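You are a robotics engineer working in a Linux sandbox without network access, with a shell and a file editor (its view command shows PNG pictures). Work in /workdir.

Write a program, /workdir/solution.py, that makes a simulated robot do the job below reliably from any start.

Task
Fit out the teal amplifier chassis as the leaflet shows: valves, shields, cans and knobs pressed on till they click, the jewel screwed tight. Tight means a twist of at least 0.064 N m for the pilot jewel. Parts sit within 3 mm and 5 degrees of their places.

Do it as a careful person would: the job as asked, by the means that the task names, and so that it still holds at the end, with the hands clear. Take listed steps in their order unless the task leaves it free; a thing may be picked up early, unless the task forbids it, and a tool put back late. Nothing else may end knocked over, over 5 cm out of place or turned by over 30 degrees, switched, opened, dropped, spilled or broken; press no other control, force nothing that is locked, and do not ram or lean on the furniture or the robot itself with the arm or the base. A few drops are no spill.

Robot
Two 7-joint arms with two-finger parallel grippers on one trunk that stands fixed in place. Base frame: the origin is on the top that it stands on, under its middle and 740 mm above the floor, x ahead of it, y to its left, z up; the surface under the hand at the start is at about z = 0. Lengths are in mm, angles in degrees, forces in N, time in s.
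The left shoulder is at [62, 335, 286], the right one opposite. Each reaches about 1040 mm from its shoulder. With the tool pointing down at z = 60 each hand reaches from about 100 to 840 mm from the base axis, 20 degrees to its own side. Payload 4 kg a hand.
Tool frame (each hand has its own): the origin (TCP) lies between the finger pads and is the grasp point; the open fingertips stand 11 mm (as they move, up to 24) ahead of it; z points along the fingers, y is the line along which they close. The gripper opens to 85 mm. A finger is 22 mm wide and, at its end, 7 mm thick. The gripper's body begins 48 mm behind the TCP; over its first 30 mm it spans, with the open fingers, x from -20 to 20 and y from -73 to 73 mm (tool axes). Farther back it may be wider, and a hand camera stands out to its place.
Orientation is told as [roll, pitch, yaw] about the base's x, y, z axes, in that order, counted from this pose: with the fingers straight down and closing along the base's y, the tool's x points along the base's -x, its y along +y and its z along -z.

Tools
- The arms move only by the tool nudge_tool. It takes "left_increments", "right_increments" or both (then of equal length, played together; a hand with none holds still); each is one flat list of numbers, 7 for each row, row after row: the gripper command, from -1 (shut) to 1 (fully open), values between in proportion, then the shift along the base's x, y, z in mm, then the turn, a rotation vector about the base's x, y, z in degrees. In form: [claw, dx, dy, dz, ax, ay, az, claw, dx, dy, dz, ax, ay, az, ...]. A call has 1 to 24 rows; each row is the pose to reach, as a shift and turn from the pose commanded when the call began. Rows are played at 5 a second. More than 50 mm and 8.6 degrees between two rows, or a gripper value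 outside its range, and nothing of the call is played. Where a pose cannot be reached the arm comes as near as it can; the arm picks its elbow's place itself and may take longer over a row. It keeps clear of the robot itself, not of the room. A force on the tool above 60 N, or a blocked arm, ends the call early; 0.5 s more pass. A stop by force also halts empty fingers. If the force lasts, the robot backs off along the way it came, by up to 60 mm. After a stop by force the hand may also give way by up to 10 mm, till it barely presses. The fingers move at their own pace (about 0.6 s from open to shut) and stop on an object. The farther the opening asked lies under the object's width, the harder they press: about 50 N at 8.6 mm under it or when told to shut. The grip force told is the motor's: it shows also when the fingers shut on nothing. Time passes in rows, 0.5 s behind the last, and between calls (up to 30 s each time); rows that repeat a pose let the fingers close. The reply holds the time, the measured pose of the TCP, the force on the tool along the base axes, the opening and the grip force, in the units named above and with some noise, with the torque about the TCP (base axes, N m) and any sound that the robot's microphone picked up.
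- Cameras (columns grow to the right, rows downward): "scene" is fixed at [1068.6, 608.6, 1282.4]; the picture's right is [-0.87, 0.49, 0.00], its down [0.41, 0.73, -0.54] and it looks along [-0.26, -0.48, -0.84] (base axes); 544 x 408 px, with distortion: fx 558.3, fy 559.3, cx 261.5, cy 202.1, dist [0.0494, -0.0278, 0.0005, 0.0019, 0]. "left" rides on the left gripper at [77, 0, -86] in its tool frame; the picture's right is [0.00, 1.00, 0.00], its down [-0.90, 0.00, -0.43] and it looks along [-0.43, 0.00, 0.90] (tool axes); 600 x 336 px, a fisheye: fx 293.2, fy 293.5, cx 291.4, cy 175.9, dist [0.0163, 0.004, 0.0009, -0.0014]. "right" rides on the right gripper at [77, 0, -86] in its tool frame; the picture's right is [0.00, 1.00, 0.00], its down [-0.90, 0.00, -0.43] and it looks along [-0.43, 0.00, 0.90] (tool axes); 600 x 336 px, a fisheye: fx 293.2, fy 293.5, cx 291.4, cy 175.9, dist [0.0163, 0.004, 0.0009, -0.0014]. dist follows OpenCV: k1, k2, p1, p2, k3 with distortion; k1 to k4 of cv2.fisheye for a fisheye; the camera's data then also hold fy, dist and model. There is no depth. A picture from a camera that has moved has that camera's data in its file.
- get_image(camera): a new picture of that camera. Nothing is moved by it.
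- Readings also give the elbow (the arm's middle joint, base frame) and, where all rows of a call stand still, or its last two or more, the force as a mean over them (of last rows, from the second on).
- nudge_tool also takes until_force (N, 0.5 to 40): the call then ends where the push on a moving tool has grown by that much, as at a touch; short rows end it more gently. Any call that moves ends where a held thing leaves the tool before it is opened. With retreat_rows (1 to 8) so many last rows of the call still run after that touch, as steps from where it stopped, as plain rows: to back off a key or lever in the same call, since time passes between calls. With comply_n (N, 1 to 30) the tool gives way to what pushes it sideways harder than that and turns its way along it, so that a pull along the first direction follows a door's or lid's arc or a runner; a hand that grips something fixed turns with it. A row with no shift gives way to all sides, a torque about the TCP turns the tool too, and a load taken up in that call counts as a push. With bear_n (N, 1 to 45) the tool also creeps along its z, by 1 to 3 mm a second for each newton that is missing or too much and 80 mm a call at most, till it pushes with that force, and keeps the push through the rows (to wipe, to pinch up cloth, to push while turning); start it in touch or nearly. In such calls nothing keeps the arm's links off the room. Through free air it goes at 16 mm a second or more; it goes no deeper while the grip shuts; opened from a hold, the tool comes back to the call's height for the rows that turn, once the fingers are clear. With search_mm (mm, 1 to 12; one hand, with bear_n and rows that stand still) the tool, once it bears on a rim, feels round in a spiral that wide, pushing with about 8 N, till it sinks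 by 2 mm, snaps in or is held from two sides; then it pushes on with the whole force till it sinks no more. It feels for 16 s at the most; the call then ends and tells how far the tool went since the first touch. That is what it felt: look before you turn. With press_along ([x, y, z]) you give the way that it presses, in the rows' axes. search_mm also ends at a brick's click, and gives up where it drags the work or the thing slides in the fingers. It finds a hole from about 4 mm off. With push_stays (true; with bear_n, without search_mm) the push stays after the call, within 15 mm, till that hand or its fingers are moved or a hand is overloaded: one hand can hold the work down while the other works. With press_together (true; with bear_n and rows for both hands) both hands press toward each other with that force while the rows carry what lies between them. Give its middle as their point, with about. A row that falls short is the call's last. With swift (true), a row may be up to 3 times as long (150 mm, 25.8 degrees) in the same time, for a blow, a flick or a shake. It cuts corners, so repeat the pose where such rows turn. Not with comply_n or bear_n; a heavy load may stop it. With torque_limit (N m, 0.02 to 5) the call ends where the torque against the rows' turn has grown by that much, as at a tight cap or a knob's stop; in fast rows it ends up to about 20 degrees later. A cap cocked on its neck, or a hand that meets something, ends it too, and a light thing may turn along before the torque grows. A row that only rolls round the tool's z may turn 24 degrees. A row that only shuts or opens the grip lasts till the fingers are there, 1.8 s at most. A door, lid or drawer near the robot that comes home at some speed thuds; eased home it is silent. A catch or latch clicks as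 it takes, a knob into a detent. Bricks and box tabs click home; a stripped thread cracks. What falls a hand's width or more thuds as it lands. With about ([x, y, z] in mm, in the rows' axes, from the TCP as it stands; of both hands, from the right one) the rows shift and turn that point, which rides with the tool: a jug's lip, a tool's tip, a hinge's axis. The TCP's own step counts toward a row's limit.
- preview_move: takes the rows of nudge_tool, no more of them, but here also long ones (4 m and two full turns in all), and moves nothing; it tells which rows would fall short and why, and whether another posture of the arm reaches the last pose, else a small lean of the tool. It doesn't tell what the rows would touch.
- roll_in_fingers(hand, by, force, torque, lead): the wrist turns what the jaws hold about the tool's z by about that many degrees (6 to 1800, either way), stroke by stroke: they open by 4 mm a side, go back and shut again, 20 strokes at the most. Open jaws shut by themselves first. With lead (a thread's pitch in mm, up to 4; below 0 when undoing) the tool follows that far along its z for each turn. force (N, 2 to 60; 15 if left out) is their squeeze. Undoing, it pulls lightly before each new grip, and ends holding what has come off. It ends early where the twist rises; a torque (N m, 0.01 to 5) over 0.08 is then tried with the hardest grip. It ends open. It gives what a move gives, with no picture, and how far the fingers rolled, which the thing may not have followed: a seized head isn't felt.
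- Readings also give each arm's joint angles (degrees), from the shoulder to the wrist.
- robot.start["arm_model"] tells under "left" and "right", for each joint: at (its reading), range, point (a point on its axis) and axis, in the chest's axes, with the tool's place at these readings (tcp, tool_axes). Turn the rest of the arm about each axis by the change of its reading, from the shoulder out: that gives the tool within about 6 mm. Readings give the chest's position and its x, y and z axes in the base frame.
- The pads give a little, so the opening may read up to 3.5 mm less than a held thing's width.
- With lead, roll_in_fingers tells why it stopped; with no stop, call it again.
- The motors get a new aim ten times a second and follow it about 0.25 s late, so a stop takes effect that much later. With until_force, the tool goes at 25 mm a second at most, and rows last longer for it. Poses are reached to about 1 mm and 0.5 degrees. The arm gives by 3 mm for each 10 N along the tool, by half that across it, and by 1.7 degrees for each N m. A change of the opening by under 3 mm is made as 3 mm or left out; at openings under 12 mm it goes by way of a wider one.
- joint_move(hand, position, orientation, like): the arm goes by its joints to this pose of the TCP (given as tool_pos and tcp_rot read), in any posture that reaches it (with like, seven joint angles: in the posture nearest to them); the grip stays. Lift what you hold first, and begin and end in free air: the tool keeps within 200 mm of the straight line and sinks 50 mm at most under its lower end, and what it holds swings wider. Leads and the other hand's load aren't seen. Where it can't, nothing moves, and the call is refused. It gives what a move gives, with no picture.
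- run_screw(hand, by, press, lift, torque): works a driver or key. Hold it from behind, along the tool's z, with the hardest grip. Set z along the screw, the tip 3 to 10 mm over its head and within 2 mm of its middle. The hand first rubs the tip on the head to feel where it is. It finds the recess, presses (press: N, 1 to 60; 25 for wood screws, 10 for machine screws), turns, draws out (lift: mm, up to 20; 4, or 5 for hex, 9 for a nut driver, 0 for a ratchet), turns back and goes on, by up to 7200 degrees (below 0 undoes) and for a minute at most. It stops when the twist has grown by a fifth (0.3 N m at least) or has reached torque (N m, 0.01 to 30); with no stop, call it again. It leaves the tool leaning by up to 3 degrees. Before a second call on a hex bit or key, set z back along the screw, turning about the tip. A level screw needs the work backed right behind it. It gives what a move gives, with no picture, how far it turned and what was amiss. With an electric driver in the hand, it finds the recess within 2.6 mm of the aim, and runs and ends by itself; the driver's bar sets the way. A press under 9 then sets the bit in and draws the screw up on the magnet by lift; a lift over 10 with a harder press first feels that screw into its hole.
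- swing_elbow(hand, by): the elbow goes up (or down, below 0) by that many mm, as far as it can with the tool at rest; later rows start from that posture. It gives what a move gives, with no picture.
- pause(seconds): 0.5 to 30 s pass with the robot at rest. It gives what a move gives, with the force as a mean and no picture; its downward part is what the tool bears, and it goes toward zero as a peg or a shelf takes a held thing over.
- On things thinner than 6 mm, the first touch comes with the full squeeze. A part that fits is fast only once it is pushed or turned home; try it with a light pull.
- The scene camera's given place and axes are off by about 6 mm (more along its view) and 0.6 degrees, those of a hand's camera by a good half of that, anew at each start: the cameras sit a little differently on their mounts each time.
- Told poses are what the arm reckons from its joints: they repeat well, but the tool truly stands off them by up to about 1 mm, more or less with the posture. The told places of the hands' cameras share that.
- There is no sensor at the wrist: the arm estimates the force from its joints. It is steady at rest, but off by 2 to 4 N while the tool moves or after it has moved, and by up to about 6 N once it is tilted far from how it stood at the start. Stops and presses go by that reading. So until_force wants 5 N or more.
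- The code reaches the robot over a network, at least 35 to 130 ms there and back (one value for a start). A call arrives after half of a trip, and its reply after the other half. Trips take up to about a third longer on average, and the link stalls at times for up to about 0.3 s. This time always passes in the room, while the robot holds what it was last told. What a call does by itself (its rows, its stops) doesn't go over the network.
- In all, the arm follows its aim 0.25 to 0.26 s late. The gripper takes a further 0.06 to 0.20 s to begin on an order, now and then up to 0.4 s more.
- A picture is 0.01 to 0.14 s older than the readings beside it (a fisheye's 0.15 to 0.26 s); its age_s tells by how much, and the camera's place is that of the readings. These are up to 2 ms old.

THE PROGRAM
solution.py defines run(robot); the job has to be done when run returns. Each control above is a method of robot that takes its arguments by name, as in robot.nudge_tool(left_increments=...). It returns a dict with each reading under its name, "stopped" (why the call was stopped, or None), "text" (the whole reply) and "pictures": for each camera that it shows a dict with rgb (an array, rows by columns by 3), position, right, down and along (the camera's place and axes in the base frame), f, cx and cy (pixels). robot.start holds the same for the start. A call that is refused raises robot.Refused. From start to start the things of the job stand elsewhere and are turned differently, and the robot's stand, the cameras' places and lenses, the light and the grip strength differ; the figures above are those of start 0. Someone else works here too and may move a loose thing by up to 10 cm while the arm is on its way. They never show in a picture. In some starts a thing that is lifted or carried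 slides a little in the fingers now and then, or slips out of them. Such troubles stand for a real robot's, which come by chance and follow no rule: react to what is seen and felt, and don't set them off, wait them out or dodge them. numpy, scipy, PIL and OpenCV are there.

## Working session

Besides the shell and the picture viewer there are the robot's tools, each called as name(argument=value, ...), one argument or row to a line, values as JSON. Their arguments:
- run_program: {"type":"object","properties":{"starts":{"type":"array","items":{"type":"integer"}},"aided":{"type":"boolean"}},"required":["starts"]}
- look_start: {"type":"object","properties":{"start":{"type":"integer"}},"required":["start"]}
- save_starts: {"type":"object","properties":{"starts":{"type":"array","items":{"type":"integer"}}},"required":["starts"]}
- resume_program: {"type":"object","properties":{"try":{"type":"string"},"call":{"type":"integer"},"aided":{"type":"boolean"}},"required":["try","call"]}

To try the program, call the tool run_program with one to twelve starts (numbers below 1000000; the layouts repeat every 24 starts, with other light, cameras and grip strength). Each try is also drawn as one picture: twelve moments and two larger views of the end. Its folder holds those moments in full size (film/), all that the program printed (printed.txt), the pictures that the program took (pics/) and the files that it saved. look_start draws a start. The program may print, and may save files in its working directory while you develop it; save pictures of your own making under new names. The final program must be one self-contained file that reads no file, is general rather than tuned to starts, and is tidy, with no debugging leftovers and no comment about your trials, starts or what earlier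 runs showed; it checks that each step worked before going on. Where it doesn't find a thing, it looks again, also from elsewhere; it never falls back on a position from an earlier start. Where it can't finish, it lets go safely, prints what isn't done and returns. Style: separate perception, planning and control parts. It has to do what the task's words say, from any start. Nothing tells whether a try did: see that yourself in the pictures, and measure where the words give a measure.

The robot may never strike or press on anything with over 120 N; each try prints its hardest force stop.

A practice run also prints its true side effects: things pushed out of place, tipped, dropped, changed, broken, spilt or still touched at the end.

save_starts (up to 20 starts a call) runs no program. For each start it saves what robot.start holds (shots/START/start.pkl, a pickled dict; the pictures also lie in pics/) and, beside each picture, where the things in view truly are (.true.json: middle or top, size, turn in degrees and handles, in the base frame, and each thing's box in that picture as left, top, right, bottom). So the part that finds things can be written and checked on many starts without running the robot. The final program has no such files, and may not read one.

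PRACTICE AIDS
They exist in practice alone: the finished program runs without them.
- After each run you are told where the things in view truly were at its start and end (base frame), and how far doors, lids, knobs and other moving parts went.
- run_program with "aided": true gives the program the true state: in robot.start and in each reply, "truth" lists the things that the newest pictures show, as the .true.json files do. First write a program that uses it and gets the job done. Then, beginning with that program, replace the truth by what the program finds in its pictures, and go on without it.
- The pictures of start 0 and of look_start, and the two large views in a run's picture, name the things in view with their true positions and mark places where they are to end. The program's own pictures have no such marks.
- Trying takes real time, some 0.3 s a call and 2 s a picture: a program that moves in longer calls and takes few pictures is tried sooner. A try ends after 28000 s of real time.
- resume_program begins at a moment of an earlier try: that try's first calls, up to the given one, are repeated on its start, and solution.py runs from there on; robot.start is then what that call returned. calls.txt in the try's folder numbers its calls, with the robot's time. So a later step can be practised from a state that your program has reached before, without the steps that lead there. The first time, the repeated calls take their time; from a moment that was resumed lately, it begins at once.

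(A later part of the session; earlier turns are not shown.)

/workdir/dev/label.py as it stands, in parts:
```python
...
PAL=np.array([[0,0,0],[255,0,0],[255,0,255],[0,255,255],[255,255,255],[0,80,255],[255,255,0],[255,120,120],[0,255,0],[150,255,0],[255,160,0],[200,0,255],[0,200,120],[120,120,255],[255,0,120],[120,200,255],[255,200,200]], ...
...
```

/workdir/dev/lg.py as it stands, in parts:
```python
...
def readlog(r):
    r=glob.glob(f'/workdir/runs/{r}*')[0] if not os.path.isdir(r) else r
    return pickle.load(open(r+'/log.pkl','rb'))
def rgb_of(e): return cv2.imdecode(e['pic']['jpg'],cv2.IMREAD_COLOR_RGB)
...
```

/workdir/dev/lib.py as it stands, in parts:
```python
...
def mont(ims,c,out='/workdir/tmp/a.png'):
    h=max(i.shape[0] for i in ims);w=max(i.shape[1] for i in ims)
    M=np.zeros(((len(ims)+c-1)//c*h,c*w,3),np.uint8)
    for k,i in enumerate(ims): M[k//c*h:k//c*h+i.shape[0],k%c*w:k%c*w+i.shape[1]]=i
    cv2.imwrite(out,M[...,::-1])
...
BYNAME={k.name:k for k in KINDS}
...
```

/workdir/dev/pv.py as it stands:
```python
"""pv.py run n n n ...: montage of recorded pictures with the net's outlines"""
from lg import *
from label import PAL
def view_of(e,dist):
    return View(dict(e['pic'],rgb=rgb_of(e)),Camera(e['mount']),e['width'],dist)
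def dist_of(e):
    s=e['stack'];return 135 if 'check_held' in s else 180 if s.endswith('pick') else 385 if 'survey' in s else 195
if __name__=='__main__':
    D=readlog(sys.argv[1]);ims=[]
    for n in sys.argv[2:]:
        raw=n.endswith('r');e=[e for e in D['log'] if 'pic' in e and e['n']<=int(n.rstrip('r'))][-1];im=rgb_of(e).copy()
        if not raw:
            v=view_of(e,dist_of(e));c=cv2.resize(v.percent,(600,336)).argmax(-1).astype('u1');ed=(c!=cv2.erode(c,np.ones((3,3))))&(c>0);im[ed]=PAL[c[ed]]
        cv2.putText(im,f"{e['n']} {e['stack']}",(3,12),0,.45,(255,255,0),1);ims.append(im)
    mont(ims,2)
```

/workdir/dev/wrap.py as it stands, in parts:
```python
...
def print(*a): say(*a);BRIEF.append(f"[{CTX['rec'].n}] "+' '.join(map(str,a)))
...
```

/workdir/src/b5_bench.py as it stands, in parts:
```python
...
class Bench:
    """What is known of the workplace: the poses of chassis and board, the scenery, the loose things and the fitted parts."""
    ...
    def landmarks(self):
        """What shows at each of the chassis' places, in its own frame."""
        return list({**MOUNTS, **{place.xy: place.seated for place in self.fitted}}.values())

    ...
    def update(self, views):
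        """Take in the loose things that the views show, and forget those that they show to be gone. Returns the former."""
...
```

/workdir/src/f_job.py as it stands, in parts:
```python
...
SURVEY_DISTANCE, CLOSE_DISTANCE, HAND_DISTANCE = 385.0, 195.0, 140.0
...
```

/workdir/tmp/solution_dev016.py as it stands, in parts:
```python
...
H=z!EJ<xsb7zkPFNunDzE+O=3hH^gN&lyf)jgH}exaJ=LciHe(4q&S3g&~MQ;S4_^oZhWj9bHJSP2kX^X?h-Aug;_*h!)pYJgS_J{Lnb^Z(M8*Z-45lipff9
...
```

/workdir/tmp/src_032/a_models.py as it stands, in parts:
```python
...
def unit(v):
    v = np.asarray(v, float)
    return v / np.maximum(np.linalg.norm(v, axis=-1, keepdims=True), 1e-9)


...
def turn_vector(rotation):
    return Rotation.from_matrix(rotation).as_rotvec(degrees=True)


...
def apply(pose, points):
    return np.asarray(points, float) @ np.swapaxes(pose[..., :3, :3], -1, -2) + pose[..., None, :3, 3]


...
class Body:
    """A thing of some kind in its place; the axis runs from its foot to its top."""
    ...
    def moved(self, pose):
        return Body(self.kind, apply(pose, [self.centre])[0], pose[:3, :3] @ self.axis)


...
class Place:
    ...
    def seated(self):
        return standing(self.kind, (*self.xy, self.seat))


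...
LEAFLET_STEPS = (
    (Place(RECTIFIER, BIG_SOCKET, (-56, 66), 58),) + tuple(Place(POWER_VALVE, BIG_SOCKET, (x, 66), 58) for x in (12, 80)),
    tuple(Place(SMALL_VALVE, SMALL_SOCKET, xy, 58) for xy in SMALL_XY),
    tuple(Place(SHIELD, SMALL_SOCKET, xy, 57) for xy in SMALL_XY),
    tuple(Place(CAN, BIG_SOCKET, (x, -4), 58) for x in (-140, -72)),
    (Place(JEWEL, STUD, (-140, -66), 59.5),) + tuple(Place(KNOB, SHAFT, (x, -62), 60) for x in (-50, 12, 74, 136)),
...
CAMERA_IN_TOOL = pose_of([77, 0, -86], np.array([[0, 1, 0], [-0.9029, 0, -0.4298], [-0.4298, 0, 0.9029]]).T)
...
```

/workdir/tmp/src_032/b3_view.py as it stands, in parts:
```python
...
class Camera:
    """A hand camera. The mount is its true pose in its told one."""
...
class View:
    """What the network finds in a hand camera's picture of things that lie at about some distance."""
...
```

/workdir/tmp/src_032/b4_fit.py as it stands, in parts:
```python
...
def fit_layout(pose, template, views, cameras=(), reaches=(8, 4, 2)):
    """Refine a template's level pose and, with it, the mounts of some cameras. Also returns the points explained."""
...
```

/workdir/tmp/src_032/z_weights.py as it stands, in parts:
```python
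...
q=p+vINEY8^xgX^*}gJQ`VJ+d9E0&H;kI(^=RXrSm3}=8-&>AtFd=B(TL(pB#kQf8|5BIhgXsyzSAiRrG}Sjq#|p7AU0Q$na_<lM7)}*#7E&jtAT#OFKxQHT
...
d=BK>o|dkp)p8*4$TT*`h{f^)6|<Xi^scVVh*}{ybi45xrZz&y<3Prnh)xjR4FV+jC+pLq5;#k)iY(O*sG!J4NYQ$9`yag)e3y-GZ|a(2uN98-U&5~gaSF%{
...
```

```bash
cd /workdir/dev && cat lib.py mktask.py; grep -n -B9 -A3 "not in the mouth" ../runs/033_start78/trace.txt | cut -c1-260; tail -1 ../nets/n7.log
```

```text
import glob,sys,pickle,os,time
for _f in sorted(glob.glob('/workdir/src/*.py')): exec(compile(open(_f).read(),_f,'exec'))
def mont(ims,c,out='/workdir/tmp/a.png'):
    h=max(i.shape[0] for i in ims);w=max(i.shape[1] for i in ims)
    M=np.zeros(((len(ims)+c-1)//c*h,c*w,3),np.uint8)
    for k,i in enumerate(ims): M[k//c*h:k//c*h+i.shape[0],k%c*w:k%c*w+i.shape[1]]=i
    cv2.imwrite(out,M[...,::-1])
def told(p):
    return pose_of(p['position'],Rotation.from_matrix(np.column_stack([p['right'],p['down'],p['along']])).as_matrix())
def to_cam(T,P): return (np.asarray(P,float)-T[:3,3])@T[:3,:3]
LENS=Fisheye(dict(f=293.2,fy=293.5,cx=291.4,cy=175.9,dist=np.array([0.0163,0.004,0.0009,-0.0014])))
def proj(T,P): return LENS.project(to_cam(T,P))
def num(r): return int(r.rstrip('/').split('start')[1])
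BYNAME={k.name:k for k in KINDS}
def hd(a,t=90): return np.array([np.cos(np.radians(a))*np.sin(np.radians(t)),np.sin(np.radians(a))*np.sin(np.radians(t)),np.cos(np.radians(t))])
"""mktask.py runs...: labelled pictures of aided task runs -> data/<run>.pkl"""
from lg import *
from label import *
from mkdata import pack,shift,leaf
from calib import calib
from scipy.optimize import linear_sum_assignment as lsa
SC=pickle.load(open('/workdir/tmp/scenes.pkl','rb'))
def place_of(k,xy): return [p for st in LEAFLET_STEPS for p in st if p.kind.name==k and p.xy==xy][0]
def cal_of(r,P):
    f=r+'/cal.pkl'
    if not os.path.exists(f):
        sh=[dict(e['pic'],rgb=rgb_of(e),side=e['side'],truth=e['r']['truth']) for e in P if 'get_to_know_bench>circle' in e['stack']]
        c=calib(sh);pickle.dump({k:c[k] for k in('mount','chassis','med','n')},open(f,'wb'))
    return pickle.load(open(f,'rb'))
def scenes(r,D=None):
    """for each picture: (entry, camera pose, chassis, bodies with .w weights, unsure bodies, held body in tool frame)"""
    D=D or readlog(r);n=num(r)%24;P=[e for e in D['log'] if 'pic' in e];c=cal_of(r,P)
    known=collections.defaultdict(dict)
    for e in P:
        for k,p,a,su,ev in e['loose']: known[k][tuple(p.round(2))]=(p,a,e['n'])
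    state=[dict(name=k,centre=np.array(p,float),axis=a,ok=ok,tilt=angle_between(a,UP),first=True) for k,p,a,ok in SC[n]]
    ch0=P[0]['r']['truth'][0];out=[];holds=collections.defaultdict(list)
    for e in P:
        T=e['r']['truth'];ch=c['chassis'];tc=[t for t in T if 'chassis' in t['name']]
        if tc:
            d=np.subtract(tc[0]['centre'],ch0['centre'])
            if np.linalg.norm(d)>3 or abs(wrap(tc[0]['yaw']-ch0['yaw']))>1: ch=level_pose(*tc[0]['centre'][:2],tc[0]['yaw'])
            else: ch=shifted(ch,.7*d)
        for kind in PART_KINDS:
            A=[s for s in state if s['name']==kind.name];B=[t for t in T if t['name']==kind.name]
            for s in A: s['now']=False
            if not B: continue
            for i,j in zip(*lsa(np.sqrt(np.linalg.norm(np.array([s['centre'] for s in A])[:,None]-[t['centre'] for t in B],axis=-1)))):
                s,t=A[i],B[j];p=np.array(t['centre']);s['now']=True
                if np.linalg.norm(p-s['centre'])<2.1 and abs(t['tilt']-s['tilt'])<3 and s['ok']: s['centre']=p;continue
                s['first']=False;near=sorted([(np.linalg.norm(q-p)+abs(angle_between(a,UP)-t['tilt'])/3,m,a) for q,a,m in known[kind.name].values() if m>e['n']-40 and np.linalg.norm(q-p)<25],key=lambda x:x[0])
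                ax,ok=UP,t['tilt']<3
                if not ok and near:
                    a=near[0][2]
                    if abs(t['tilt']-90)<5: ax=max((hd(t['yaw']+k,t['tilt']) for k in(90,-90)),key=lambda q:q@a);ok=ax@a>.93
                    else: ax=hd(heading_of(a),t['tilt']);ok=near[0][0]<4
                s.update(centre=p,axis=ax,ok=ok,tilt=t['tilt'])
        bodies=[];unsure=[];held=None;rest=list(state)
        for k,xy in e['fitted']:
            b=place_of(k,xy).seated.moved(ch);b.w=1.5;bodies.append(b);A=[s for s in rest if s['name']==k]
            s=min(A,key=lambda s:np.linalg.norm(s['centre']-b.centre)*s['now']+20*(not s['now']));rest=[q for q in rest if q is not s]
            if s['now'] and np.linalg.norm(s['centre']-b.centre)>3: unsure.append(b)
        if e['held']:
            h=Body(BYNAME[e['held'][0]],*e['held'][1:3]);w=h.moved(e['tool']);A=[s for s in rest if s['name']==h.kind.name]
            if not A: break
            s=min(A,key=lambda s:np.linalg.norm(s['centre']-w.centre)*s['now']+45*(not s['now']))
            if h.kind.width-6<e['width']:
                rest=[q for q in rest if q is not s];ok=True
                if s['now']:
                    h.centre=apply(np.linalg.inv(e['tool']),[s['centre']])[0];ok=abs(s['tilt']-w.tilt)<3.6 and abs(h.centre[1])<3;h.centre[1]=0
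                    s['ok']=False
                else: s.update(centre=w.centre,ok=False,first=False);ok=h.kind is JEWEL
                held=h;held.ok=ok;holds[(e['side'],h.kind.name,round(e['held'][2][0],3),round(e['held'][2][2],3))].append(h)
        for s in rest:
            if s['name']==JEWEL.name and not s['now'] and not s['first']:
                q=[x for x in e['loose'] if x[0]==JEWEL.name]
                if q: s.update(centre=q[0][1],axis=q[0][2],ok=q[0][4]>0)
            b=Body(BYNAME[s['name']],s['centre'],s['axis']);b.w=.35 if s['first'] else 3 if s['tilt']<3 and b.kind not in(KNOB,JEWEL) else 1.;bodies.append(b)
            if not s['ok']: unsure.append(b)
        plugs=[t for t in T if 'patch plug' in t['name']];fx=fixed_bodies(ch,np.add((640,10),shift[n]))
        if any(min(np.linalg.norm(b.centre-t['centre']) for b in fx if b.kind is LEAD_PLUG)>9 for t in plugs): break
        out.append([e,told(e['pic'])@c['mount'][e['side']],ch,bodies+fx,unsure,held])
    for H in holds.values():
        C=np.array([h.centre for h in H])
        for h,p in zip(H,C): h.centre=C[np.linalg.norm(C-p,axis=1)<2.2].mean(0)
    return out,c
if __name__=='__main__':
  for r in sys.argv[1:]:
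    n=num(r)%24;S,c=scenes(r);out=[];seen=[];mat=np.add((640,10),shift[n]);nh=nu=0
    for e,T,ch,B,un,held in S:
        key=(len(e['fitted']),e['held'] and e['held'][0])
        if sum(k==key and np.linalg.norm(t[:3]-T[:3])<12 for k,t in seen)>0: continue
        if 'survey' in e['stack'] and sum(k==key for k,t in seen)>45: continue
        seen.append((key,T))
        if held: b=held.moved(e['tool']);b.w=1.2;B=B+[b];un=un+([] if held.ok else [b]);nh+=held.ok
        rgb=rgb_of(e);ids,table=render(T,rgb,B,ch,mat,leaf[n],finger_mask(LENS,c['mount'][e['side']],e['width'],(336,600)),un);nu+=len(un)>0
        cen=np.array([proj(T,b.centre) for b in B]);w=np.ones(len(table),'f4')
        for j in range(3,len(table)):
            b=B[np.argmin(np.linalg.norm(cen-table[j,1:3],axis=1))];w[j]=getattr(b,'w',.7)*(5 if held and b is B[-1] else 1)
        out.append(pack(rgb,ids,np.column_stack([table,w])))
    pickle.dump(out,open(f'/workdir/data/{os.path.basename(r)}.pkl','wb'));print(r[-11:],len(S),len(out),'held',nh,'with unsure',nu,'cal',c['n'],round(c['med'],2),flush=True)
71-[574 t1076]   refit True [-3.2, 0.0] 90.2
72-[576 t1079]   held err [0.7, -0.1, -0.3] tilt 0/2 | seen foot moved [-1.2, -0.0, -0.0] 0 ev 70
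73-[576 t1079]   refit True [-0.6, -0.8] 90.2
74-[633 t1142]   pushes 9 [-139.6,-4.5,67.8]@14/3 [-140.4,-4.3,68.1]@17/3 [-137.6,-3.8,66.2]@14/3 .. [-140.2,-6.0,66.9]@14/6 [-138.9,-5.2,66.8]@16/5 [-138.2,-4.2,66.0]@17/2 [-140.6,-4.6,66.6]@16/1
75-[636 t1145]   held err [1.3, -4.1, -0.9] tilt 0/16 | seen foot moved [1.0, -0.0, -0.5] 0 ev 49
76-[636 t1145]   refit True [0.5, 0.4] 90.2
77-[638 t1148]   held err [1.4, -3.9, -1.1] tilt 0/16 | seen foot moved [0.9, -0.0, -0.6] 1 ev 34
78-[638 t1148]   refit True [-0.3, -0.3] 90.2
79-[651 t1163]   pushes 3 [-135.5,-3.2,61.7]@15/3 [-135.5,-3.3,61.7]@29/4 [-135.1,-3.0,61.6]@43/4
80:[652 t1164] capacitor can: the part is not in the mouth of its mount
81-[652 t1164]   RECOVER [('left', None, 'heard: snap')]
82-[654 t1167]   held err [-0.6, -4.9, -1.0] tilt 0/17 | seen foot moved [1.1, 0.0, -0.6] 1 ev 40
83-[673 t1202] PICK right capacitor can [667.0, -406.0, 16.0] err [-0.8, -2.0, -0.2] tilt 90/91 sure 3.6 lean 30 grip 60 merit 10.1 -> SEAT
9250 2588 ce 0.7177 off 7.15 axis 0.337
```

```bash
cd /workdir/dev && python3 - <<'E'
from pv import *
ims=[]
for r,n in (('033_start78',576),('033_start78',638),('033_start76',845),('033_start76',887),('033_start82',846),('033_start81',440)):
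    D=readlog(r);e=[e for e in D['log'] if 'pic' in e and e['n']<=n][-1];im=rgb_of(e).copy()
    v=view_of(e,140);c=cv2.resize(v.percent,(600,336)).argmax(-1).astype('u1');ed=(c!=cv2.erode(c,np.ones((3,3))))&(c>0);im[ed]=PAL[c[ed]]
    cl=cv2.resize(v.clear.astype('u1'),(600,336),interpolation=0);im[(cl!=cv2.erode(cl,np.ones((3,3))))]=(255,255,255)
    cv2.putText(im,f"{r} {e['n']}",(3,12),0,.45,(255,255,0),1);ims.append(im)
mont(ims,2)
E
```

```text
(no output)
```

View /workdir/tmp/a.png

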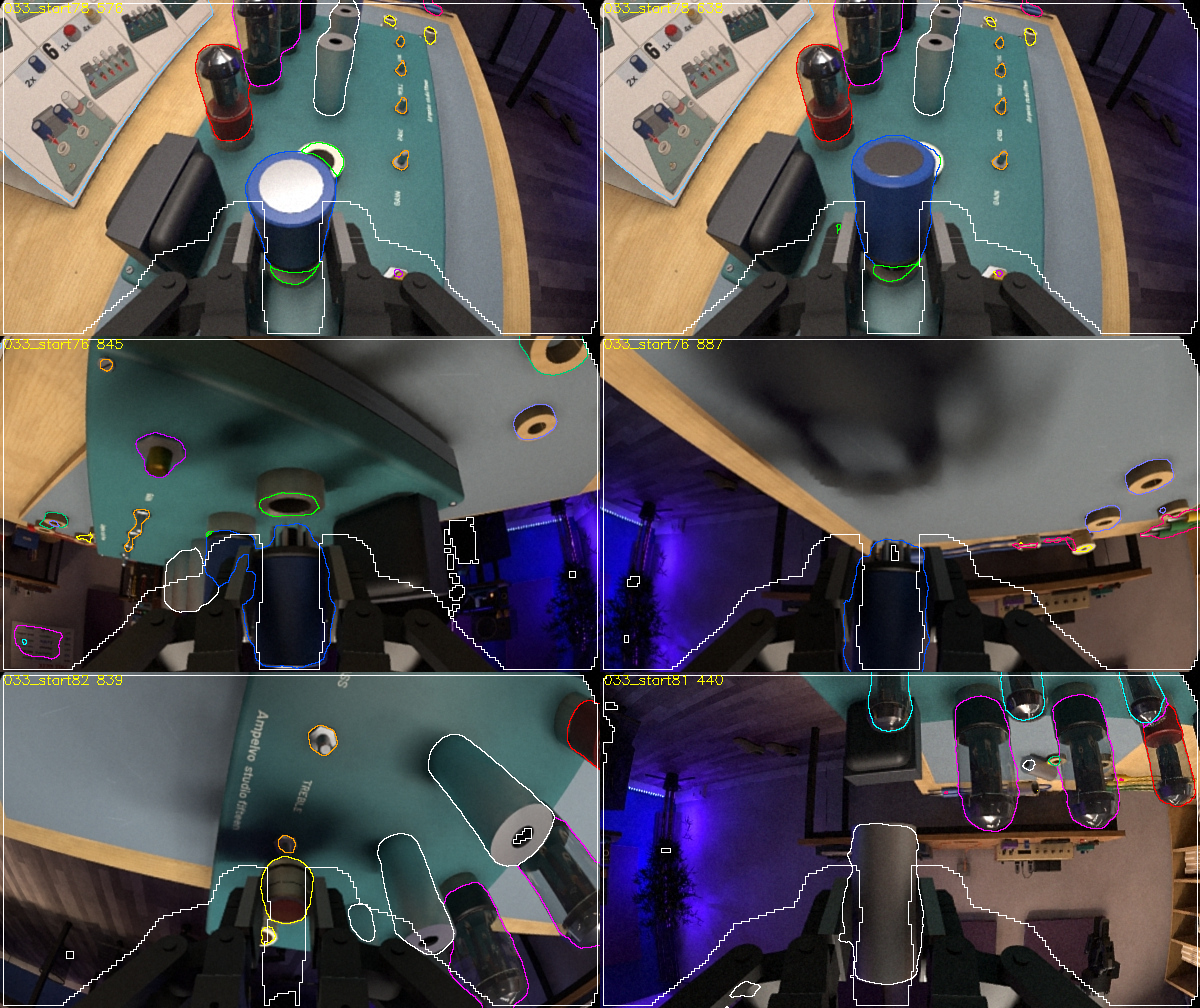

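```bash
cd /workdir/dev && cat > ../tmp/aim.py <<'E'
import re,sys,glob,collections,numpy as np
XY={'rectifier valve':[(-56,66)],'power valve':[(12,66),(80,66)],'small valve':[(0,2),(62,2),(124,2)],'valve shield':[(0,2),(62,2),(124,2)],'capacitor can':[(-140,-4),(-72,-4)],'control knob':[(x,-62) for x in(-50,12,74,136)],'pilot jewel':[(-140,-66)]}
S=collections.defaultdict(list)
for f in sorted(glob.glob(f'/workdir/runs/{sys.argv[1]}/trace.txt')):
    kind=None;n=0
    for l in open(f):
        m=re.search(r'PICK (\w+) ([a-z ]+) \[.*grip (\d+)',l)
        if m: side,kind,grip=m[1],m[2],int(m[3]);n=0
        m=re.search(r'pushes (\d+) (.*)',l)
        if m and '[' in m[2]:
            n+=int(m[1]);P=re.findall(r'\[([-\d.,]+)\]@(\S+)',m[2])
            if 'S' in P[-1][1] or kind=='pilot jewel':
                p=np.array(eval(P[-1][0]));d=min((p[:2]-q for q in XY[kind]),key=np.linalg.norm);S[kind].append((f.split('start')[1][:-10],side[0],grip,n,d.round(1).tolist(),p[2]))
for k,v in S.items():
    D=np.array([x[4] for x in v]);print(k,len(v),'rms',np.sqrt((D**2).sum(1).mean()).round(2),'mean',D.mean(0).round(2),'pushes',sorted(x[3] for x in v))
    if len(sys.argv)>2: print('   ',[x for x in v if np.linalg.norm(x[4])>2])
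E
python3 ../tmp/aim.py '033_*' v
```

```text
power valve 26 rms 2.38 mean [ 0.17 -0.23] pushes [3, 3, 3, 3, 3, 3, 3, 3, 3, 3, 3, 3, 3, 3, 3, 3, 3, 3, 3, 3, 7, 8, 8, 8, 15, 22]
    [('73', 'r', 60, 8, [-1.9, -4.0], np.float64(56.4)), ('75', 'r', 30, 8, [1.1, -3.1], np.float64(57.1)), ('76', 'l', 30, 22, [-4.3, 1.4], np.float64(60.1)), ('78', 'l', 0, 3, [-2.2, -0.6], np.float64(56.6)), ('79', 'r', 0, 8, [2.8, -1.9], np.float64(58.2)), ('80', 'r', 60, 15, [-3.5, -2.3], np.float64(56.9)), ('81', 'r', 60, 3, [1.9, 0.9], np.float64(58.7)), ('81', 'l', 30, 3, [3.0, 2.3], np.float64(59.5)), ('81', 'l', 30, 3, [2.4, -1.4], np.float64(57.6)), ('82', 'r', 60, 7, [-1.8, 2.0], np.float64(60.7))]
rectifier valve 13 rms 1.99 mean [ 0.34 -0.27] pushes [3, 3, 3, 3, 3, 3, 3, 3, 3, 4, 4, 6, 8]
    [('78', 'l', 60, 3, [-1.1, -1.8], np.float64(57.6)), ('80', 'r', 60, 8, [0.2, -4.6], np.float64(58.6)), ('81', 'l', 15, 3, [1.0, 1.9], np.float64(55.4)), ('82', 'r', 45, 6, [0.3, -2.4], np.float64(58.4))]
small valve 37 rms 1.56 mean [-0.07 -0.2 ] pushes [3, 3, 3, 3, 3, 3, 3, 3, 3, 3, 3, 3, 3, 3, 3, 3, 3, 3, 3, 3, 3, 3, 3, 3, 3, 4, 4, 4, 5, 5, 5, 6, 6, 6, 6, 6, 12]
    [('73', 'l', 60, 3, [-1.4, 2.0], np.float64(57.2)), ('76', 'l', 0, 6, [-1.7, -1.8], np.float64(57.9)), ('77', 'l', 60, 4, [2.4, -1.6], np.float64(59.1)), ('79', 'l', 0, 3, [-0.9, -1.9], np.float64(58.0)), ('81', 'l', 60, 6, [-0.6, 2.0], np.float64(57.0)), ('81', 'l', 15, 3, [2.0, 0.6], np.float64(57.9)), ('83', 'l', 60, 12, [2.4, 0.2], np.float64(58.6))]
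valve shield 34 rms 2.09 mean [ 0.31 -0.43] pushes [2, 2, 2, 2, 2, 3, 3, 3, 3, 4, 4, 4, 4, 4, 4, 4, 5, 5, 5, 5, 5, 6, 6, 7, 7, 7, 8, 9, 11, 11, 12, 12, 13, 19]
    [('72', 'l', 15, 6, [1.8, 1.4], np.float64(56.9)), ('78', 'l', 30, 6, [-0.8, -2.8], np.float64(58.2)), ('79', 'l', 0, 7, [-2.1, -1.9], np.float64(56.9)), ('80', 'l', 45, 4, [-2.1, -0.9], np.float64(51.6)), ('80', 'r', 30, 11, [3.4, -3.5], np.float64(56.9)), ('81', 'l', 30, 13, [1.6, 1.7], np.float64(57.4)), ('82', 'r', 45, 9, [2.4, -2.5], np.float64(54.5)), ('82', 'r', 15, 5, [3.9, 2.7], np.float64(57.0))]
capacitor can 24 rms 2.15 mean [ 0.62 -0.38] pushes [3, 3, 3, 3, 3, 3, 3, 3, 3, 4, 4, 5, 5, 5, 6, 6, 6, 6, 8, 9, 9, 10, 10, 12]
    [('72', 'l', 45, 5, [2.2, -0.6], np.float64(58.3)), ('73', 'l', 45, 3, [-1.5, 1.6], np.float64(57.2)), ('77', 'r', 60, 9, [-0.8, 2.5], np.float64(56.0)), ('79', 'r', 0, 6, [0.9, -2.1], np.float64(58.6)), ('80', 'r', 60, 12, [0.7, -4.4], np.float64(58.5)), ('81', 'l', 45, 5, [2.8, -1.0], np.float64(57.9)), ('81', 'l', 45, 9, [2.8, -0.5], np.float64(57.0)), ('82', 'r', 60, 10, [1.9, -1.4], np.float64(58.5)), ('83', 'r', 60, 8, [3.7, -1.2], np.float64(57.3)), ('83', 'r', 60, 10, [1.8, -1.1], np.float64(58.8))]
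control knob 47 rms 2.13 mean [ 0.27 -0.47] pushes [2, 2, 2, 2, 2, 2, 2, 2, 2, 2, 2, 2, 2, 2, 2, 2, 2, 2, 2, 2, 2, 2, 2, 3, 3, 3, 3, 3, 3, 3, 3, 3, 3, 3, 3, 3, 3, 3, 3, 3, 3, 3, 3, 3, 3, 3, 3]
    [('73', 'r', 0, 3, [-2.1, -2.2], np.float64(60.1)), ('74', 'r', 15, 3, [-0.2, 3.0], np.float64(59.6)), ('75', 'r', 15, 3, [-0.5, -2.0], np.float64(59.7)), ('76', 'l', 0, 3, [-2.9, -3.5], np.float64(55.6)), ('78', 'l', 0, 3, [2.0, -2.2], np.float64(60.0)), ('80', 'r', 15, 2, [2.0, -1.2], np.float64(59.6)), ('80', 'r', 30, 2, [1.5, -2.0], np.float64(59.2)), ('81', 'l', 30, 3, [3.1, -3.9], np.float64(60.7)), ('81', 'r', 15, 3, [0.9, 2.0], np.float64(60.1)), ('82', 'r', 0, 3, [4.3, 1.6], np.float64(59.2)), ('82', 'r', 0, 3, [4.0, 1.7], np.float64(59.5)), ('82', 'l', 0, 3, [-0.5, -2.0], np.float64(59.8)), ('83', 'r', 15, 3, [2.7, -1.3], np.float64(58.3)), ('83', 'r', 15, 2, [1.4, -1.5], np.float64(59.7))]
pilot jewel 12 rms 1.22 mean [-0.22 -0.15] pushes [1, 1, 1, 1, 1, 1, 2, 2, 2, 2, 2, 2]
    []
```

```bash
cd /workdir/dev && cat calib.py | head -70; cat > ../tmp/dec.py <<'E'
import sys;sys.path.insert(0,'/workdir/dev')
from lg import *
rows=[]
for r in sorted(glob.glob(f'/workdir/runs/{sys.argv[1]}')):
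    D=readlog(r);P=[e for e in D['log'] if 'pic' in e];out=[]
    for i,e in enumerate(P[:-1]):
        if 'line_up>bring_over' not in e['stack']: continue
        nx=P[i+1]
        if len(nx['fitted'])!=len(e['fitted'])+1: continue
        k,xy=nx['fitted'][-1];pl=[p for st in LEAFLET_STEPS for p in st if p.kind.name==k and p.xy==xy][0]
        S=pl.seated.moved(nx['chassis']).centre;h=Body(BYNAME[e['held'][0]],*e['held'][1:3]).moved(e['tool'])
        T=[t for q in P[i+1:i+4] for t in q['r']['truth'] if t['name']==k and np.linalg.norm(t['centre']-S)<8];H=[t for t in e['r']['truth'] if t['name']==k and np.linalg.norm(t['centre']-h.centre)<10]
        if T and H: out.append((e['side'],S-T[0]['centre'],h.centre-H[0]['centre'],e['tool'],k))
    rows+=out
    for s in('left','right'):
        o=[x for x in out if x[0]==s]
        if o:
            ax=lambda x:unit(x[3][:2,0]);loc=lambda x,v:np.array([v[:2]@ax(x),np.cross([*ax(x),0],[*v[:2],0])[2]])
            A=np.array([loc(x,x[1]) for x in o]);B=np.array([loc(x,x[2]) for x in o]);print(r[-2:],s[0],len(o),'socket',A.mean(0).round(1),A.std(0).round(1),'held',B.mean(0).round(1),B.std(0).round(1))
A=np.array([x[1] for x in rows]);B=np.array([x[2] for x in rows]);print(len(A),'socket rms',np.sqrt((A**2).mean(0)).round(2),'held',np.sqrt((B**2).mean(0)).round(2),'aim',np.sqrt(((A-B)**2).mean(0)).round(2))
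E
python3 ../tmp/dec.py '033_start??'
```

```text
"""camera mounts + chassis pose of a collection run from the socket rings -> run/cal.pkl"""
from lib import *
from scipy.ndimage import map_coordinates,gaussian_filter
S=np.array([[*xy,*((69,16.6,10) if m.kind is BIG_SOCKET else (65,11.3,6.45))] for xy,m in MOUNTS.items() if m.kind in(BIG_SOCKET,SMALL_SOCKET)],float)
th=np.linspace(0,2*np.pi,32,endpoint=False);U=np.stack([np.cos(th),np.sin(th),0*th],-1)
def free(uv): return (uv[...,0]>25)&(uv[...,0]<575)&(uv[...,1]>20)&(uv[...,1]<190)
def calib(shots,S=S,fitS=False):
    ch=shots[0]['truth'][0];c0=np.array([*ch['centre'][:2],ch['yaw']])
    T0=[told(s) for s in shots];G=[gaussian_filter(s['rgb'][...,0].astype(float),.5) for s in shots]
    def state(x):
        M={'left':small_pose(x[:6]),'right':small_pose(x[6:12])}
        return [t@M[s['side']] for t,s in zip(T0,shots)],pose_of([c0[0]+x[12],c0[1]+x[13],0],turn(UP,c0[2]+x[14]))
    prior=lambda x:np.r_[x[:3]/8,x[3:6]/.8,x[6:9]/8,x[9:12]/.8,x[12:15]*1.]
    x=np.zeros(15);T,C=state(x);obs=[]
    sh=np.stack(np.meshgrid(np.arange(-16,17),np.arange(-16,17)),-1).reshape(-1,2)
    for i in range(len(shots)):
        for j,s in enumerate(S):
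            c=apply(C,[s[:3]])[0];v=T[i][:3,3]-c
            if not free(proj(T[i],c)) or unit(v)[2]<.6 or np.linalg.norm(v)>330: continue
            def m(r):
                q=proj(T[i],c+U*r)[None]+sh[:,None];return map_coordinates(G[i],[q[...,1],q[...,0]],order=1)
            sc=np.minimum(m((s[3]+s[4])/2)-m(s[3]+2.5),m((s[3]+s[4])/2)-m(s[4]-2.5)).mean(1)
            if sc.max()>45: obs.append((i,j,proj(T[i],c)+sh[sc.argmax()]))
    def res(x):
        T,C=state(x);return np.r_[np.concatenate([proj(T[i],apply(C,[S[j,:3]])[0])-q for i,j,q in obs]),prior(x)]
    r=least_squares(res,x,loss='cauchy',f_scale=1.5);x=r.x
    good=[(i,j) for k,(i,j,q) in enumerate(obs) if np.hypot(*r.fun[2*k:2*k+2])<4]
    for rng in (3,2,1.5):
        T,C=state(x);ob=[]
        for i,j in good:
            s=S[j];c=apply(C,[s[:3]])[0]
            for k,sg in((3,-1),(4,1)):
                a=proj(T[i],c+U*s[k]);n=unit(proj(T[i],c+U*(s[k]+.1))-a);t=np.arange(-rng,rng+.01,.1);q=a[:,None]+n[:,None]*t[None,:,None]
                x0,y0=np.maximum(q.min((0,1)).astype(int)-5,0);x1,y1=q.max((0,1)).astype(int)+6
                g=np.gradient(map_coordinates(G[i][y0:y1,x0:x1],[q[...,1]-y0,q[...,0]-x0],order=3),axis=1)*sg
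                m=g.argmax(1);ok=(g.max(1)>1.5)&(m>0)&(m<len(t)-1)&(a[:,1]>2)
                ob.append(np.column_stack([np.tile([i,j,k],(ok.sum(),1)),U[ok],q[np.arange(len(m)),m][ok],n[ok]]))
        ob=np.vstack(ob);I,J,K=ob[:,:3].T.astype(int)
        def res(x):
            T,C=state(x);T=np.array(T)[I];P=apply(C,S[:,:3])[J]+ob[:,3:6]*(S[J,K]+x[15+(shots_right[I]*2+K-3)])[:,None]
            q=np.einsum('ni,nij->nj',P-T[:,:3,3],T[:,:3,:3])
            return np.r_[dot(LENS.project(q)-ob[:,6:8],ob[:,8:10]),prior(x)]
        shots_right=np.array([s['side']=='right' for s in shots]).astype(int)
        r=least_squares(res,np.r_[x,np.zeros(19-len(x))],loss='soft_l1',f_scale=.4);x=r.x
    T,C=state(x)
    return dict(mount={'left':small_pose(x[:6]),'right':small_pose(x[6:12])},chassis=C,x=x,med=np.median(abs(r.fun)),n=[sum(shots[i]['side']==s for i,j in good) for s in('left','right')],ob=ob,res=r.fun[:len(ob)])
if __name__=='__main__':
    np.set_printoptions(suppress=True,linewidth=200,precision=1)
    for r in sorted(sys.argv[1:],key=num):
        c=calib(pickle.load(open(r+'/shots.pkl','rb')));pickle.dump(c,open(r+'/cal.pkl','wb'))
        print(num(r),c['n'],round(c['med'],2),c['x'],flush=True)
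72 l 10 socket [-0.7  0.3] [1.1 0.8] held [-0.2  0. ] [0.4 0.3]
72 r 6 socket [0.4 0.2] [0.8 0.9] held [0.5 0.1] [0.3 0.2]
73 l 5 socket [0.9 1.1] [0.8 1.1] held [0.5 0.1] [0.6 0.3]
73 r 10 socket [ 0.8 -0.2] [1.  0.7] held [0.2 0.2] [0.8 0.7]
74 l 13 socket [-0.1 -0.8] [0.6 1.5] held [0.3 0.1] [0.8 0.3]
74 r 2 socket [ 0.5 -1. ] [0.5 1.4] held [ 0.4 -0.3] [0.5 0.4]
75 l 7 socket [-0.1  0.7] [0.7 1.1] held [0.  0.1] [0.7 0.4]
75 r 8 socket [0.2 0.1] [1.2 1. ] held [ 0.4 -0.1] [0.5 0.3]
76 l 8 socket [-0.8  0.5] [0.7 0.9] held [ 0.9 -0.1] [1.5 0.3]
76 r 7 socket [-0.2  0.1] [0.8 0.7] held [-0.3  0.1] [0.9 0.6]
77 l 11 socket [0.1 0.3] [1.  0.7] held [0.8 0.4] [1.1 0.7]
77 r 4 socket [-0.3 -0. ] [0.7 1. ] held [-0. -0.] [0.6 0.4]
78 l 8 socket [-0.2  2. ] [1.  0.5] held [-0.5  0.2] [1.  0.4]
78 r 7 socket [-0.4 -0.5] [1.4 1. ] held [-0.2 -0.1] [0.7 0.4]
79 l 9 socket [ 0.1 -0.6] [0.7 0.7] held [ 0. -0.] [0.6 0.4]
79 r 6 socket [-0.1 -1. ] [1.  0.6] held [ 0.1 -0.3] [0.9 0.4]
80 l 8 socket [0.5 0.7] [1.6 0.9] held [0.7 0.2] [1.3 0.6]
80 r 7 socket [ 0.2 -2. ] [2.1 1. ] held [0.2 0. ] [1.2 1. ]
81 l 11 socket [ 0.3 -2.4] [1.  1.4] held [0. 0.] [0.9 0.3]
81 r 8 socket [0.  0.1] [2.  1.7] held [ 0.4 -0.1] [1.9 0.8]
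82 l 6 socket [ 0.5 -0. ] [1.5 0.5] held [0. 0.] [0.4 0.2]
82 r 9 socket [-2.2  0.8] [1.4 2. ] held [0.3 0.4] [1.8 0.7]
83 l 8 socket [-0.8 -0. ] [1. 1.] held [-0.2 -0.1] [0.7 0.2]
83 r 7 socket [ 1.  -0.3] [1.7 2. ] held [ 0.5 -0. ] [1.2 0.4]
185 socket rms [1.4  1.44 0.38] held [0.79 0.92 1.11] aim [1.5  1.45 1.21]
```

```bash
cd /workdir/dev && cat > ../tmp/cache.py <<'E'
"""views of the chassis (calibration + line_up) with truth -> tmp/vc_<run>.pkl"""
import sys;sys.path.insert(0,'/workdir/dev')
from lg import *
for r in sorted(glob.glob(f'/workdir/runs/{sys.argv[1]}')):
    D=readlog(r);P=[e for e in D['log'] if 'pic' in e];out=[]
    for i,e in enumerate(P):
        st=e['stack']
        if not('bench>circle' in st or 'check_held' in st): continue
        d=CLOSE_DISTANCE if 'circle' in st else HAND_DISTANCE+(0 if 'bring_over' in st else 30)
        v=View(dict(e['pic'],rgb=rgb_of(e)),Camera(e['mount']),e['width'],d)
        q={k:e[k] for k in('n','stack','side','tool','width','mount','held','chassis','fitted')};q.update(told=v.told,outlines=v.outlines,truth=e['r']['truth'],S=None,after=P[min(i+1,len(P)-1)]['chassis'])
        nx=P[min(i+1,len(P)-1)]
        if 'line_up>bring_over' in st and len(nx['fitted'])==len(e['fitted'])+1:
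            k,xy=nx['fitted'][-1];pl=[p for s in LEAFLET_STEPS for p in s if p.kind.name==k and p.xy==xy][0];S=pl.seated.moved(nx['chassis']).centre
            T=[t for x in P[i+1:i+4] for t in x['r']['truth'] if t['name']==k and np.linalg.norm(t['centre']-S)<8]
            if T: q['S']=(xy,T[0]['centre'])
        out.append(q)
    pickle.dump(out,open(f'/workdir/tmp/vc_{os.path.basename(r)}.pkl','wb'))
E
time OMP_NUM_THREADS=1 OPENBLAS_NUM_THREADS=1 python3 ../tmp/cache.py '033_start??'; ls ../runs/033_start72; tail -1 ../nets/n7.log
```

```text
cal.pkl
calls.txt
film
film.png
log.pkl
pics
printed.txt
solution.py
trace.txt
10000 2855 ce 0.7121 off 7.08 axis 0.338
real	0m57.976s
user	0m52.005s
sys	0m3.748s
```

```bash
cd /workdir/dev && cat > ../tmp/acc.py <<'E'
import sys;sys.path.insert(0,'/workdir/dev')
from lg import *
np.set_printoptions(suppress=True,linewidth=200,precision=1)
def place_of(k,xy): return [p for st in LEAFLET_STEPS for p in st if p.kind.name==k and p.xy==xy][0]
def mk(q,cam):
    v=View.__new__(View);v.told,v.outlines,v.camera=q['told'],q['outlines'],cam;return v
def marks(q):
    b=Bench();b.fitted=[place_of(*f) for f in q['fitted']];return b.landmarks()
def load(pat='033_start??'):
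    for r in sorted(glob.glob(f'/workdir/runs/{pat}')):
        yield r[-2:],pickle.load(open(f'/workdir/tmp/vc_{os.path.basename(r)}.pkl','rb')),pickle.load(open(r+'/cal.pkl','rb'))
def err(q,ch): return apply(ch,[(*q['S'][0],0)])[0][:2]-q['S'][1][:2]
def rep(name,E):
    E=np.array(E);n=np.linalg.norm(E,axis=1);print(f'{name:28}',len(E),'rms',np.sqrt((E**2).mean(0)).round(2).tolist(),'mean',E.mean(0).round(2).tolist(),'>2:',(n>2).sum(),'>3:',(n>3).sum(),flush=True)
if __name__=='__main__':
    R=collections.defaultdict(list)
    for n,Q,c in load():
        on={q['side']:q['mount'] for q in Q if 'check_held' in q['stack']};d=[]
        for s in on:
            M=np.linalg.inv(c['mount'][s])@on[s];p=apply(np.linalg.inv(CAMERA_IN_TOOL),[(0,0,50)]);d+=[s[0],M[:3,3],turn_vector(M[:3,:3]),'at tip',CAMERA_IN_TOOL[:3,:3]@(apply(M,p)-p)[0]]
        print(n,*d)
        ch0=[q for q in Q if 'check_held' in q['stack']][0]['chassis']
        for q in Q:
            if q['S'] is None: continue
            R['as run'].append(err(q,q['after']))
            if n not in('81','76'): R['first online'].append(err(q,ch0));R['first offline'].append(err(q,c['chassis']))
            R['offline mount, one view'].append(err(q,fit_layout(q['chassis'],marks(q),[mk(q,Camera(c['mount'][q['side']]))],reaches=(8,3,1.5))[0]))
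    for k,v in R.items(): rep(k,v)
E
time OMP_NUM_THREADS=1 OPENBLAS_NUM_THREADS=1 python3 ../tmp/acc.py
```

```text
72 r [ 0.3  0.  -0.1] [ 0.  -0.1 -0. ] at tip [ 0.   0.1 -0.1] l [-0.5  1.   2. ] [ 0.3  0.2 -0.5] at tip [-1.2  0.3  1.7]
73 r [-0.1  4.   0.2] [ 1.2  0.1 -0.1] at tip [-0.8  0.3  0.1] l [ 0.2 -0.1  0.1] [ 0.1 -0.1  0.1] at tip [ 0.2 -0.1  0.3]
74 l [-0.1  0.   0.1] [0.  0.1 0.1] at tip [-0.1 -0.   0.1] r [-1.2 -0.7  1.1] [-0.1  0.3  0.2] at tip [-0.2 -0.5  1.1]
75 r [-0.   1.2  0.1] [ 0.5  0.  -0. ] at tip [-0.  -0.   0.2] l [-0.1 -0.3  0.5] [-0. -0.  0.] at tip [-0.1 -0.1  0.5]
76 l [0.8 1.2 1.2] [ 0.4 -0.2 -0. ] at tip [-0.7  0.2  1.1] r [-0.4 -0.4 -0.1] [-0.1  0.1 -0.1] at tip [ 0.2 -0.2  0. ]
77 r [ 0.3 -2.9 -0.6] [-0.9 -0.1  0. ] at tip [ 0.8  0.1 -0.5] l [-0.2  0.9  0.6] [0.4 0.  0. ] at tip [-0.2 -0.1  0.6]
78 l [-0.8  1.9  0.2] [0.6 0.3 0.2] at tip [-0.5  0.1  0.1] r [0.5 0.2 0.1] [ 0.1 -0.1 -0.1] at tip [-0.1  0.1  0. ]
79 r [ 1.4 -0.3 -0.1] [-0.2 -0.6  0.1] at tip [-0.1 -0.3 -0.3] l [ 0.6 -0.8 -1.1] [-0.2 -0.2  0.4] at tip [ 0.7 -0.1 -1. ]
80 r [ 5.   1.8 -1.3] [ 0.6 -0.9 -0.3] at tip [ 0.3  2.5 -1.2] l [-1.2  1.1  0.8] [-0.3  0.6 -0. ] at tip [-2.   0.4 -0.1]
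81 r [ 0.  -0.2  0.2] [-0. -0. -0.] at tip [-0.  -0.   0.2] l [-3.2  5.6  2. ] [1.9 1.  0.2] at tip [-1.3 -0.6  2. ]
82 r [-1.6  2.   1.4] [ 0.1  0.6 -0. ] at tip [-2.2  0.1  0.6] l [-6.1 -4.6 -0.7] [-1.1  1.1  0.9] at tip [ 1.9 -3.4 -0.2]
83 r [ 2.4  1.9 -2.3] [ 0.2 -1.1 -0.4] at tip [-0.3 -0.4 -2.7] l [-0.3  0.2  0.1] [0.1 0.1 0. ] at tip [-0.  -0.1  0.1]
as run                       185 rms [1.4, 1.44] mean [-0.48, -0.28] >2: 62 >3: 18
first online                 151 rms [1.11, 0.9] mean [-0.66, 0.06] >2: 20 >3: 0
first offline                151 rms [1.47, 1.0] mean [-1.04, 0.01] >2: 40 >3: 8
offline mount, one view      185 rms [1.71, 1.76] mean [-0.6, -0.19] >2: 78 >3: 29
real	0m20.445s
user	0m19.908s
sys	0m0.082s
```

```bash
cd /workdir/dev && cat > ../tmp/acc2.py <<'E'
import sys;sys.path.insert(0,'/workdir/tmp')
from acc import *
A=[];HH=[]
for n,Q,c in load():
    ch0=[q for q in Q if 'check_held' in q['stack']][0]['chassis'];E=[];H={'left':[],'right':[]}
    for q in Q:
        if q['S'] is None or (n=='81' and q['n']>690) or (n=='76' and q['n']>880): continue
        E.append(err(q,ch0));h=Body(BYNAME[q['held'][0]],*q['held'][1:3]).moved(q['tool']);T=[t for t in q['truth'] if t['name']==h.kind.name and np.linalg.norm(t['centre']-h.centre)<10]
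        if T: H[q['side']].append((h.centre-T[0]['centre']));A.append(E[-1]-H[q['side']][-1][:2]);HH.append([*(q['tool'][:3,:3].T@H[q['side']][-1]),*H[q['side']][-1]])
    tc=np.array([[*t['centre'][:2],t['yaw']] for q in Q for t in q['truth'] if 'chassis' in t['name']])
    print(n,c['n'],'sock',np.mean(E,0),np.std(E,0),'held L',np.mean(H['left'],0),'R',np.mean(H['right'],0),'chassis range',tc.max(0)-tc.min(0),np.round(ch0[:2,3]-tc[0,:2],1))
rep('aim',A);print(np.mean(HH,0).round(2).tolist(),np.std(HH,0).round(2).tolist())
E
OMP_NUM_THREADS=1 OPENBLAS_NUM_THREADS=1 python3 ../tmp/acc2.py
```

```text
72 [25, 28] sock [ 0.  -0.4] [0.4 0.4] held L [-0.3 -0.1 -0. ] R [ 0.1 -0.2  0.1] chassis range [1. 0. 0.] [ 0.4 -0.8]
73 [28, 24] sock [-0.5  0.3] [0.5 0.3] held L [ 0.   0.5 -0. ] R [0.6 0.4 0.3] chassis range [1. 0. 0.] [-0.1 -0. ]
74 [35, 23] sock [0.2 0.8] [0.9 0.5] held L [-0.1  0.5 -0.4] R [ 0.5 -0.4  0.3] chassis range [2. 1. 1.] [1.1 0.3]
75 [26, 23] sock [-0.9 -0.2] [0.5 0.6] held L [-0.3  0.2 -0.1] R [-0.3  0.   0.5] chassis range [1. 0. 0.] [-0.6 -0.7]
76 [25, 24] sock [ 0.2 -0.2] [0.5 0.3] held L [-0.5  0.9 -0. ] R [ 0.  -0.6 -0.3] chassis range [12. 11.  5.] [ 1.1 -0.7]
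77 [23, 21] sock [-1.7 -0.4] [0.7 0.4] held L [-0.9 -1.   0.4] R [-0.   0.3 -0.4] chassis range [2. 1. 0.] [-0.9 -0.7]
78 [18, 21] sock [-1.1 -1.4] [0.5 0.3] held L [-0.4  0.2  0.2] R [-0.2 -0.4  0. ] chassis range [1. 0. 0.] [-0.7 -1.5]
79 [19, 20] sock [-1.2 -0.4] [0.5 0.1] held L [ 0.3 -0.1 -0.1] R [ 0.4 -0.3 -0.2] chassis range [1. 0. 0.] [-0.8 -0.4]
80 [15, 23] sock [0.3 1.6] [0.4 0.5] held L [1.  0.7 0.5] R [ 0.5 -0.5  0.4] chassis range [1. 1. 0.] [1.  1.8]
81 [24, 28] sock [-2.  -1.7] [0.5 0.3] held L [ 0.  -0.1  0.2] R [-1.2 -0.8  0.3] chassis range [29. 13.  4.] [-1.7 -1.8]
82 [22, 24] sock [-0.3  0.8] [0.8 0.4] held L [-0.3 -0.1 -0.5] R [-0.2  0.8  1. ] chassis range [1. 1. 0.] [0.7 1.2]
83 [20, 19] sock [-1.4  0. ] [0.6 0.4] held L [-0.2  0.   0.6] R [-0.2 -0.8  0.2] chassis range [1. 0. 0.] [-0.9  0. ]
aim                          169 rms [1.2, 1.15] mean [-0.59, -0.02] >2: 38 >3: 9
[0.12, -0.05, -0.36, -0.08, -0.01, 0.14] [0.96, 0.52, 1.12, 0.74, 0.9, 1.1]
```

```bash
cd /workdir/dev && cat > ../tmp/acc3.py <<'E'
import sys;sys.path.insert(0,'/workdir/tmp')
from acc import *
R=collections.defaultdict(list)
for n,Q,c in load():
    L=[q for q in Q if 'check_held' in q['stack']];ch=L[0]['chassis'];on={q['side']:q['mount'] for q in L}
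    cams={s:Camera(on[s]) for s in('left','right')};C=[q for q in Q if 'circle' in q['stack']];V=[mk(q,cams[q['side']]) for q in C]
    S=[q for q in Q if q['S'] is not None and not((n=='81' and q['n']>690) or (n=='76' and q['n']>880))]
    o=[n,len(V),np.mean([err(q,ch) for q in S],0)];R['0']+=[err(q,ch) for q in S]
    for k in range(3):
        ch,ex=fit_layout(ch,marks(C[0]),V,list(cams.values()),(3,1.5));o+=[ex,np.mean([err(q,ch) for q in S],0)];R[k+1]+=[err(q,ch) for q in S]
    for s in cams:
        M=np.linalg.inv(c['mount'][s])@cams[s].mount;o+=[s[0],M[:3,3],turn_vector(M[:3,:3])]
    print(*o,flush=True)
for k,v in R.items(): rep(str(k),v)
E
time OMP_NUM_THREADS=1 OPENBLAS_NUM_THREADS=1 python3 ../tmp/acc3.py
```

```text
72 12 [ 0.  -0.4] 6771 [ 0.1 -0.4] 6770 [ 0.1 -0.4] 6770 [ 0.1 -0.4] l [-0.6  0.9  2. ] [ 0.2  0.3 -0.5] r [ 0.3 -0.  -0.1] [-0.  -0.1 -0. ]
73 12 [-0.5  0.3] 6557 [-0.4 -0. ] 6519 [-0.4 -0. ] 6513 [-0.4 -0.1] l [-0.3 -0.7 -0. ] [-0.  -0.1  0.1] r [0.  4.8 0.2] [ 1.4  0.1 -0.1]
74 12 [0.2 0.8] 7095 [0.2 0.8] 7094 [0.2 0.8] 7094 [0.2 0.8] l [-0.1  0.   0.1] [0. 0. 0.] r [-1.1 -0.7  1.1] [-0.1  0.2  0.2]
75 12 [-0.9 -0.2] 6819 [-0.9 -0.3] 6819 [-0.9 -0.3] 6819 [-0.9 -0.3] l [-0.1 -0.3  0.5] [-0.1  0.   0. ] r [-0.   1.2  0.1] [ 0.5 -0.  -0. ]
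76 12 [ 0.2 -0.2] 7070 [ 0.2 -0.2] 7075 [ 0.2 -0.2] 7068 [ 0.2 -0.2] l [0.7 1.1 1.2] [ 0.4 -0.2 -0.1] r [-0.4 -0.4 -0.1] [-0.1  0.1 -0.1]
77 12 [-1.7 -0.4] 7066 [-1.7 -0.4] 7066 [-1.7 -0.4] 7066 [-1.7 -0.4] l [-0.2  0.9  0.6] [0.4 0.  0. ] r [ 0.3 -2.9 -0.6] [-0.9 -0.1  0. ]
78 12 [-1.1 -1.4] 5939 [-1.1 -1.5] 5936 [-1.1 -1.5] 5937 [-1.1 -1.5] l [-1.2  2.2  0.1] [0.6 0.4 0.3] r [0.4 0.1 0.1] [ 0.  -0.1 -0.1]
79 12 [-1.2 -0.4] 6379 [-1.2 -0.4] 6382 [-1.2 -0.4] 6381 [-1.2 -0.5] l [ 0.6 -1.  -1. ] [-0.3 -0.2  0.4] r [ 1.3 -0.2 -0.2] [-0.2 -0.6  0.1]
80 12 [0.3 1.6] 5754 [0.3 1.6] 5722 [0.3 1.6] 5715 [0.3 1.6] l [-1.2  1.1  0.8] [-0.3  0.6  0. ] r [ 5.1  1.6 -0.8] [ 0.5 -0.8 -0.3]
81 12 [-2.  -1.7] 5913 [-2.  -1.7] 5909 [-2.  -1.7] 5904 [-2.  -1.7] l [-2.8  5.6  2.1] [1.9 0.9 0.1] r [ 0.1 -0.1  0.2] [-0. -0. -0.]
82 12 [-0.3  0.8] 5764 [-0.2  0.8] 5727 [-0.2  0.8] 5725 [-0.2  0.8] l [-6.2 -4.7 -0.7] [-1.1  1.1  0.9] r [-1.3  2.8  1.1] [0.2 0.5 0. ]
83 12 [-1.4  0. ] 5859 [-1.4  0.1] 5820 [-1.4  0.2] 5796 [-1.4  0.2] l [-0.2  0.1  0.1] [0.1 0.  0. ] r [ 3.   1.7 -1.9] [ 0.3 -1.1 -0.4]
0                            169 rms [1.15, 0.93] mean [-0.67, -0.04] >2: 28 >3: 3
1                            169 rms [1.15, 0.94] mean [-0.65, -0.07] >2: 29 >3: 3
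2                            169 rms [1.15, 0.94] mean [-0.65, -0.07] >2: 28 >3: 3
3                            169 rms [1.15, 0.95] mean [-0.65, -0.08] >2: 28 >3: 3
real	0m28.060s
user	0m27.415s
sys	0m0.228s
```

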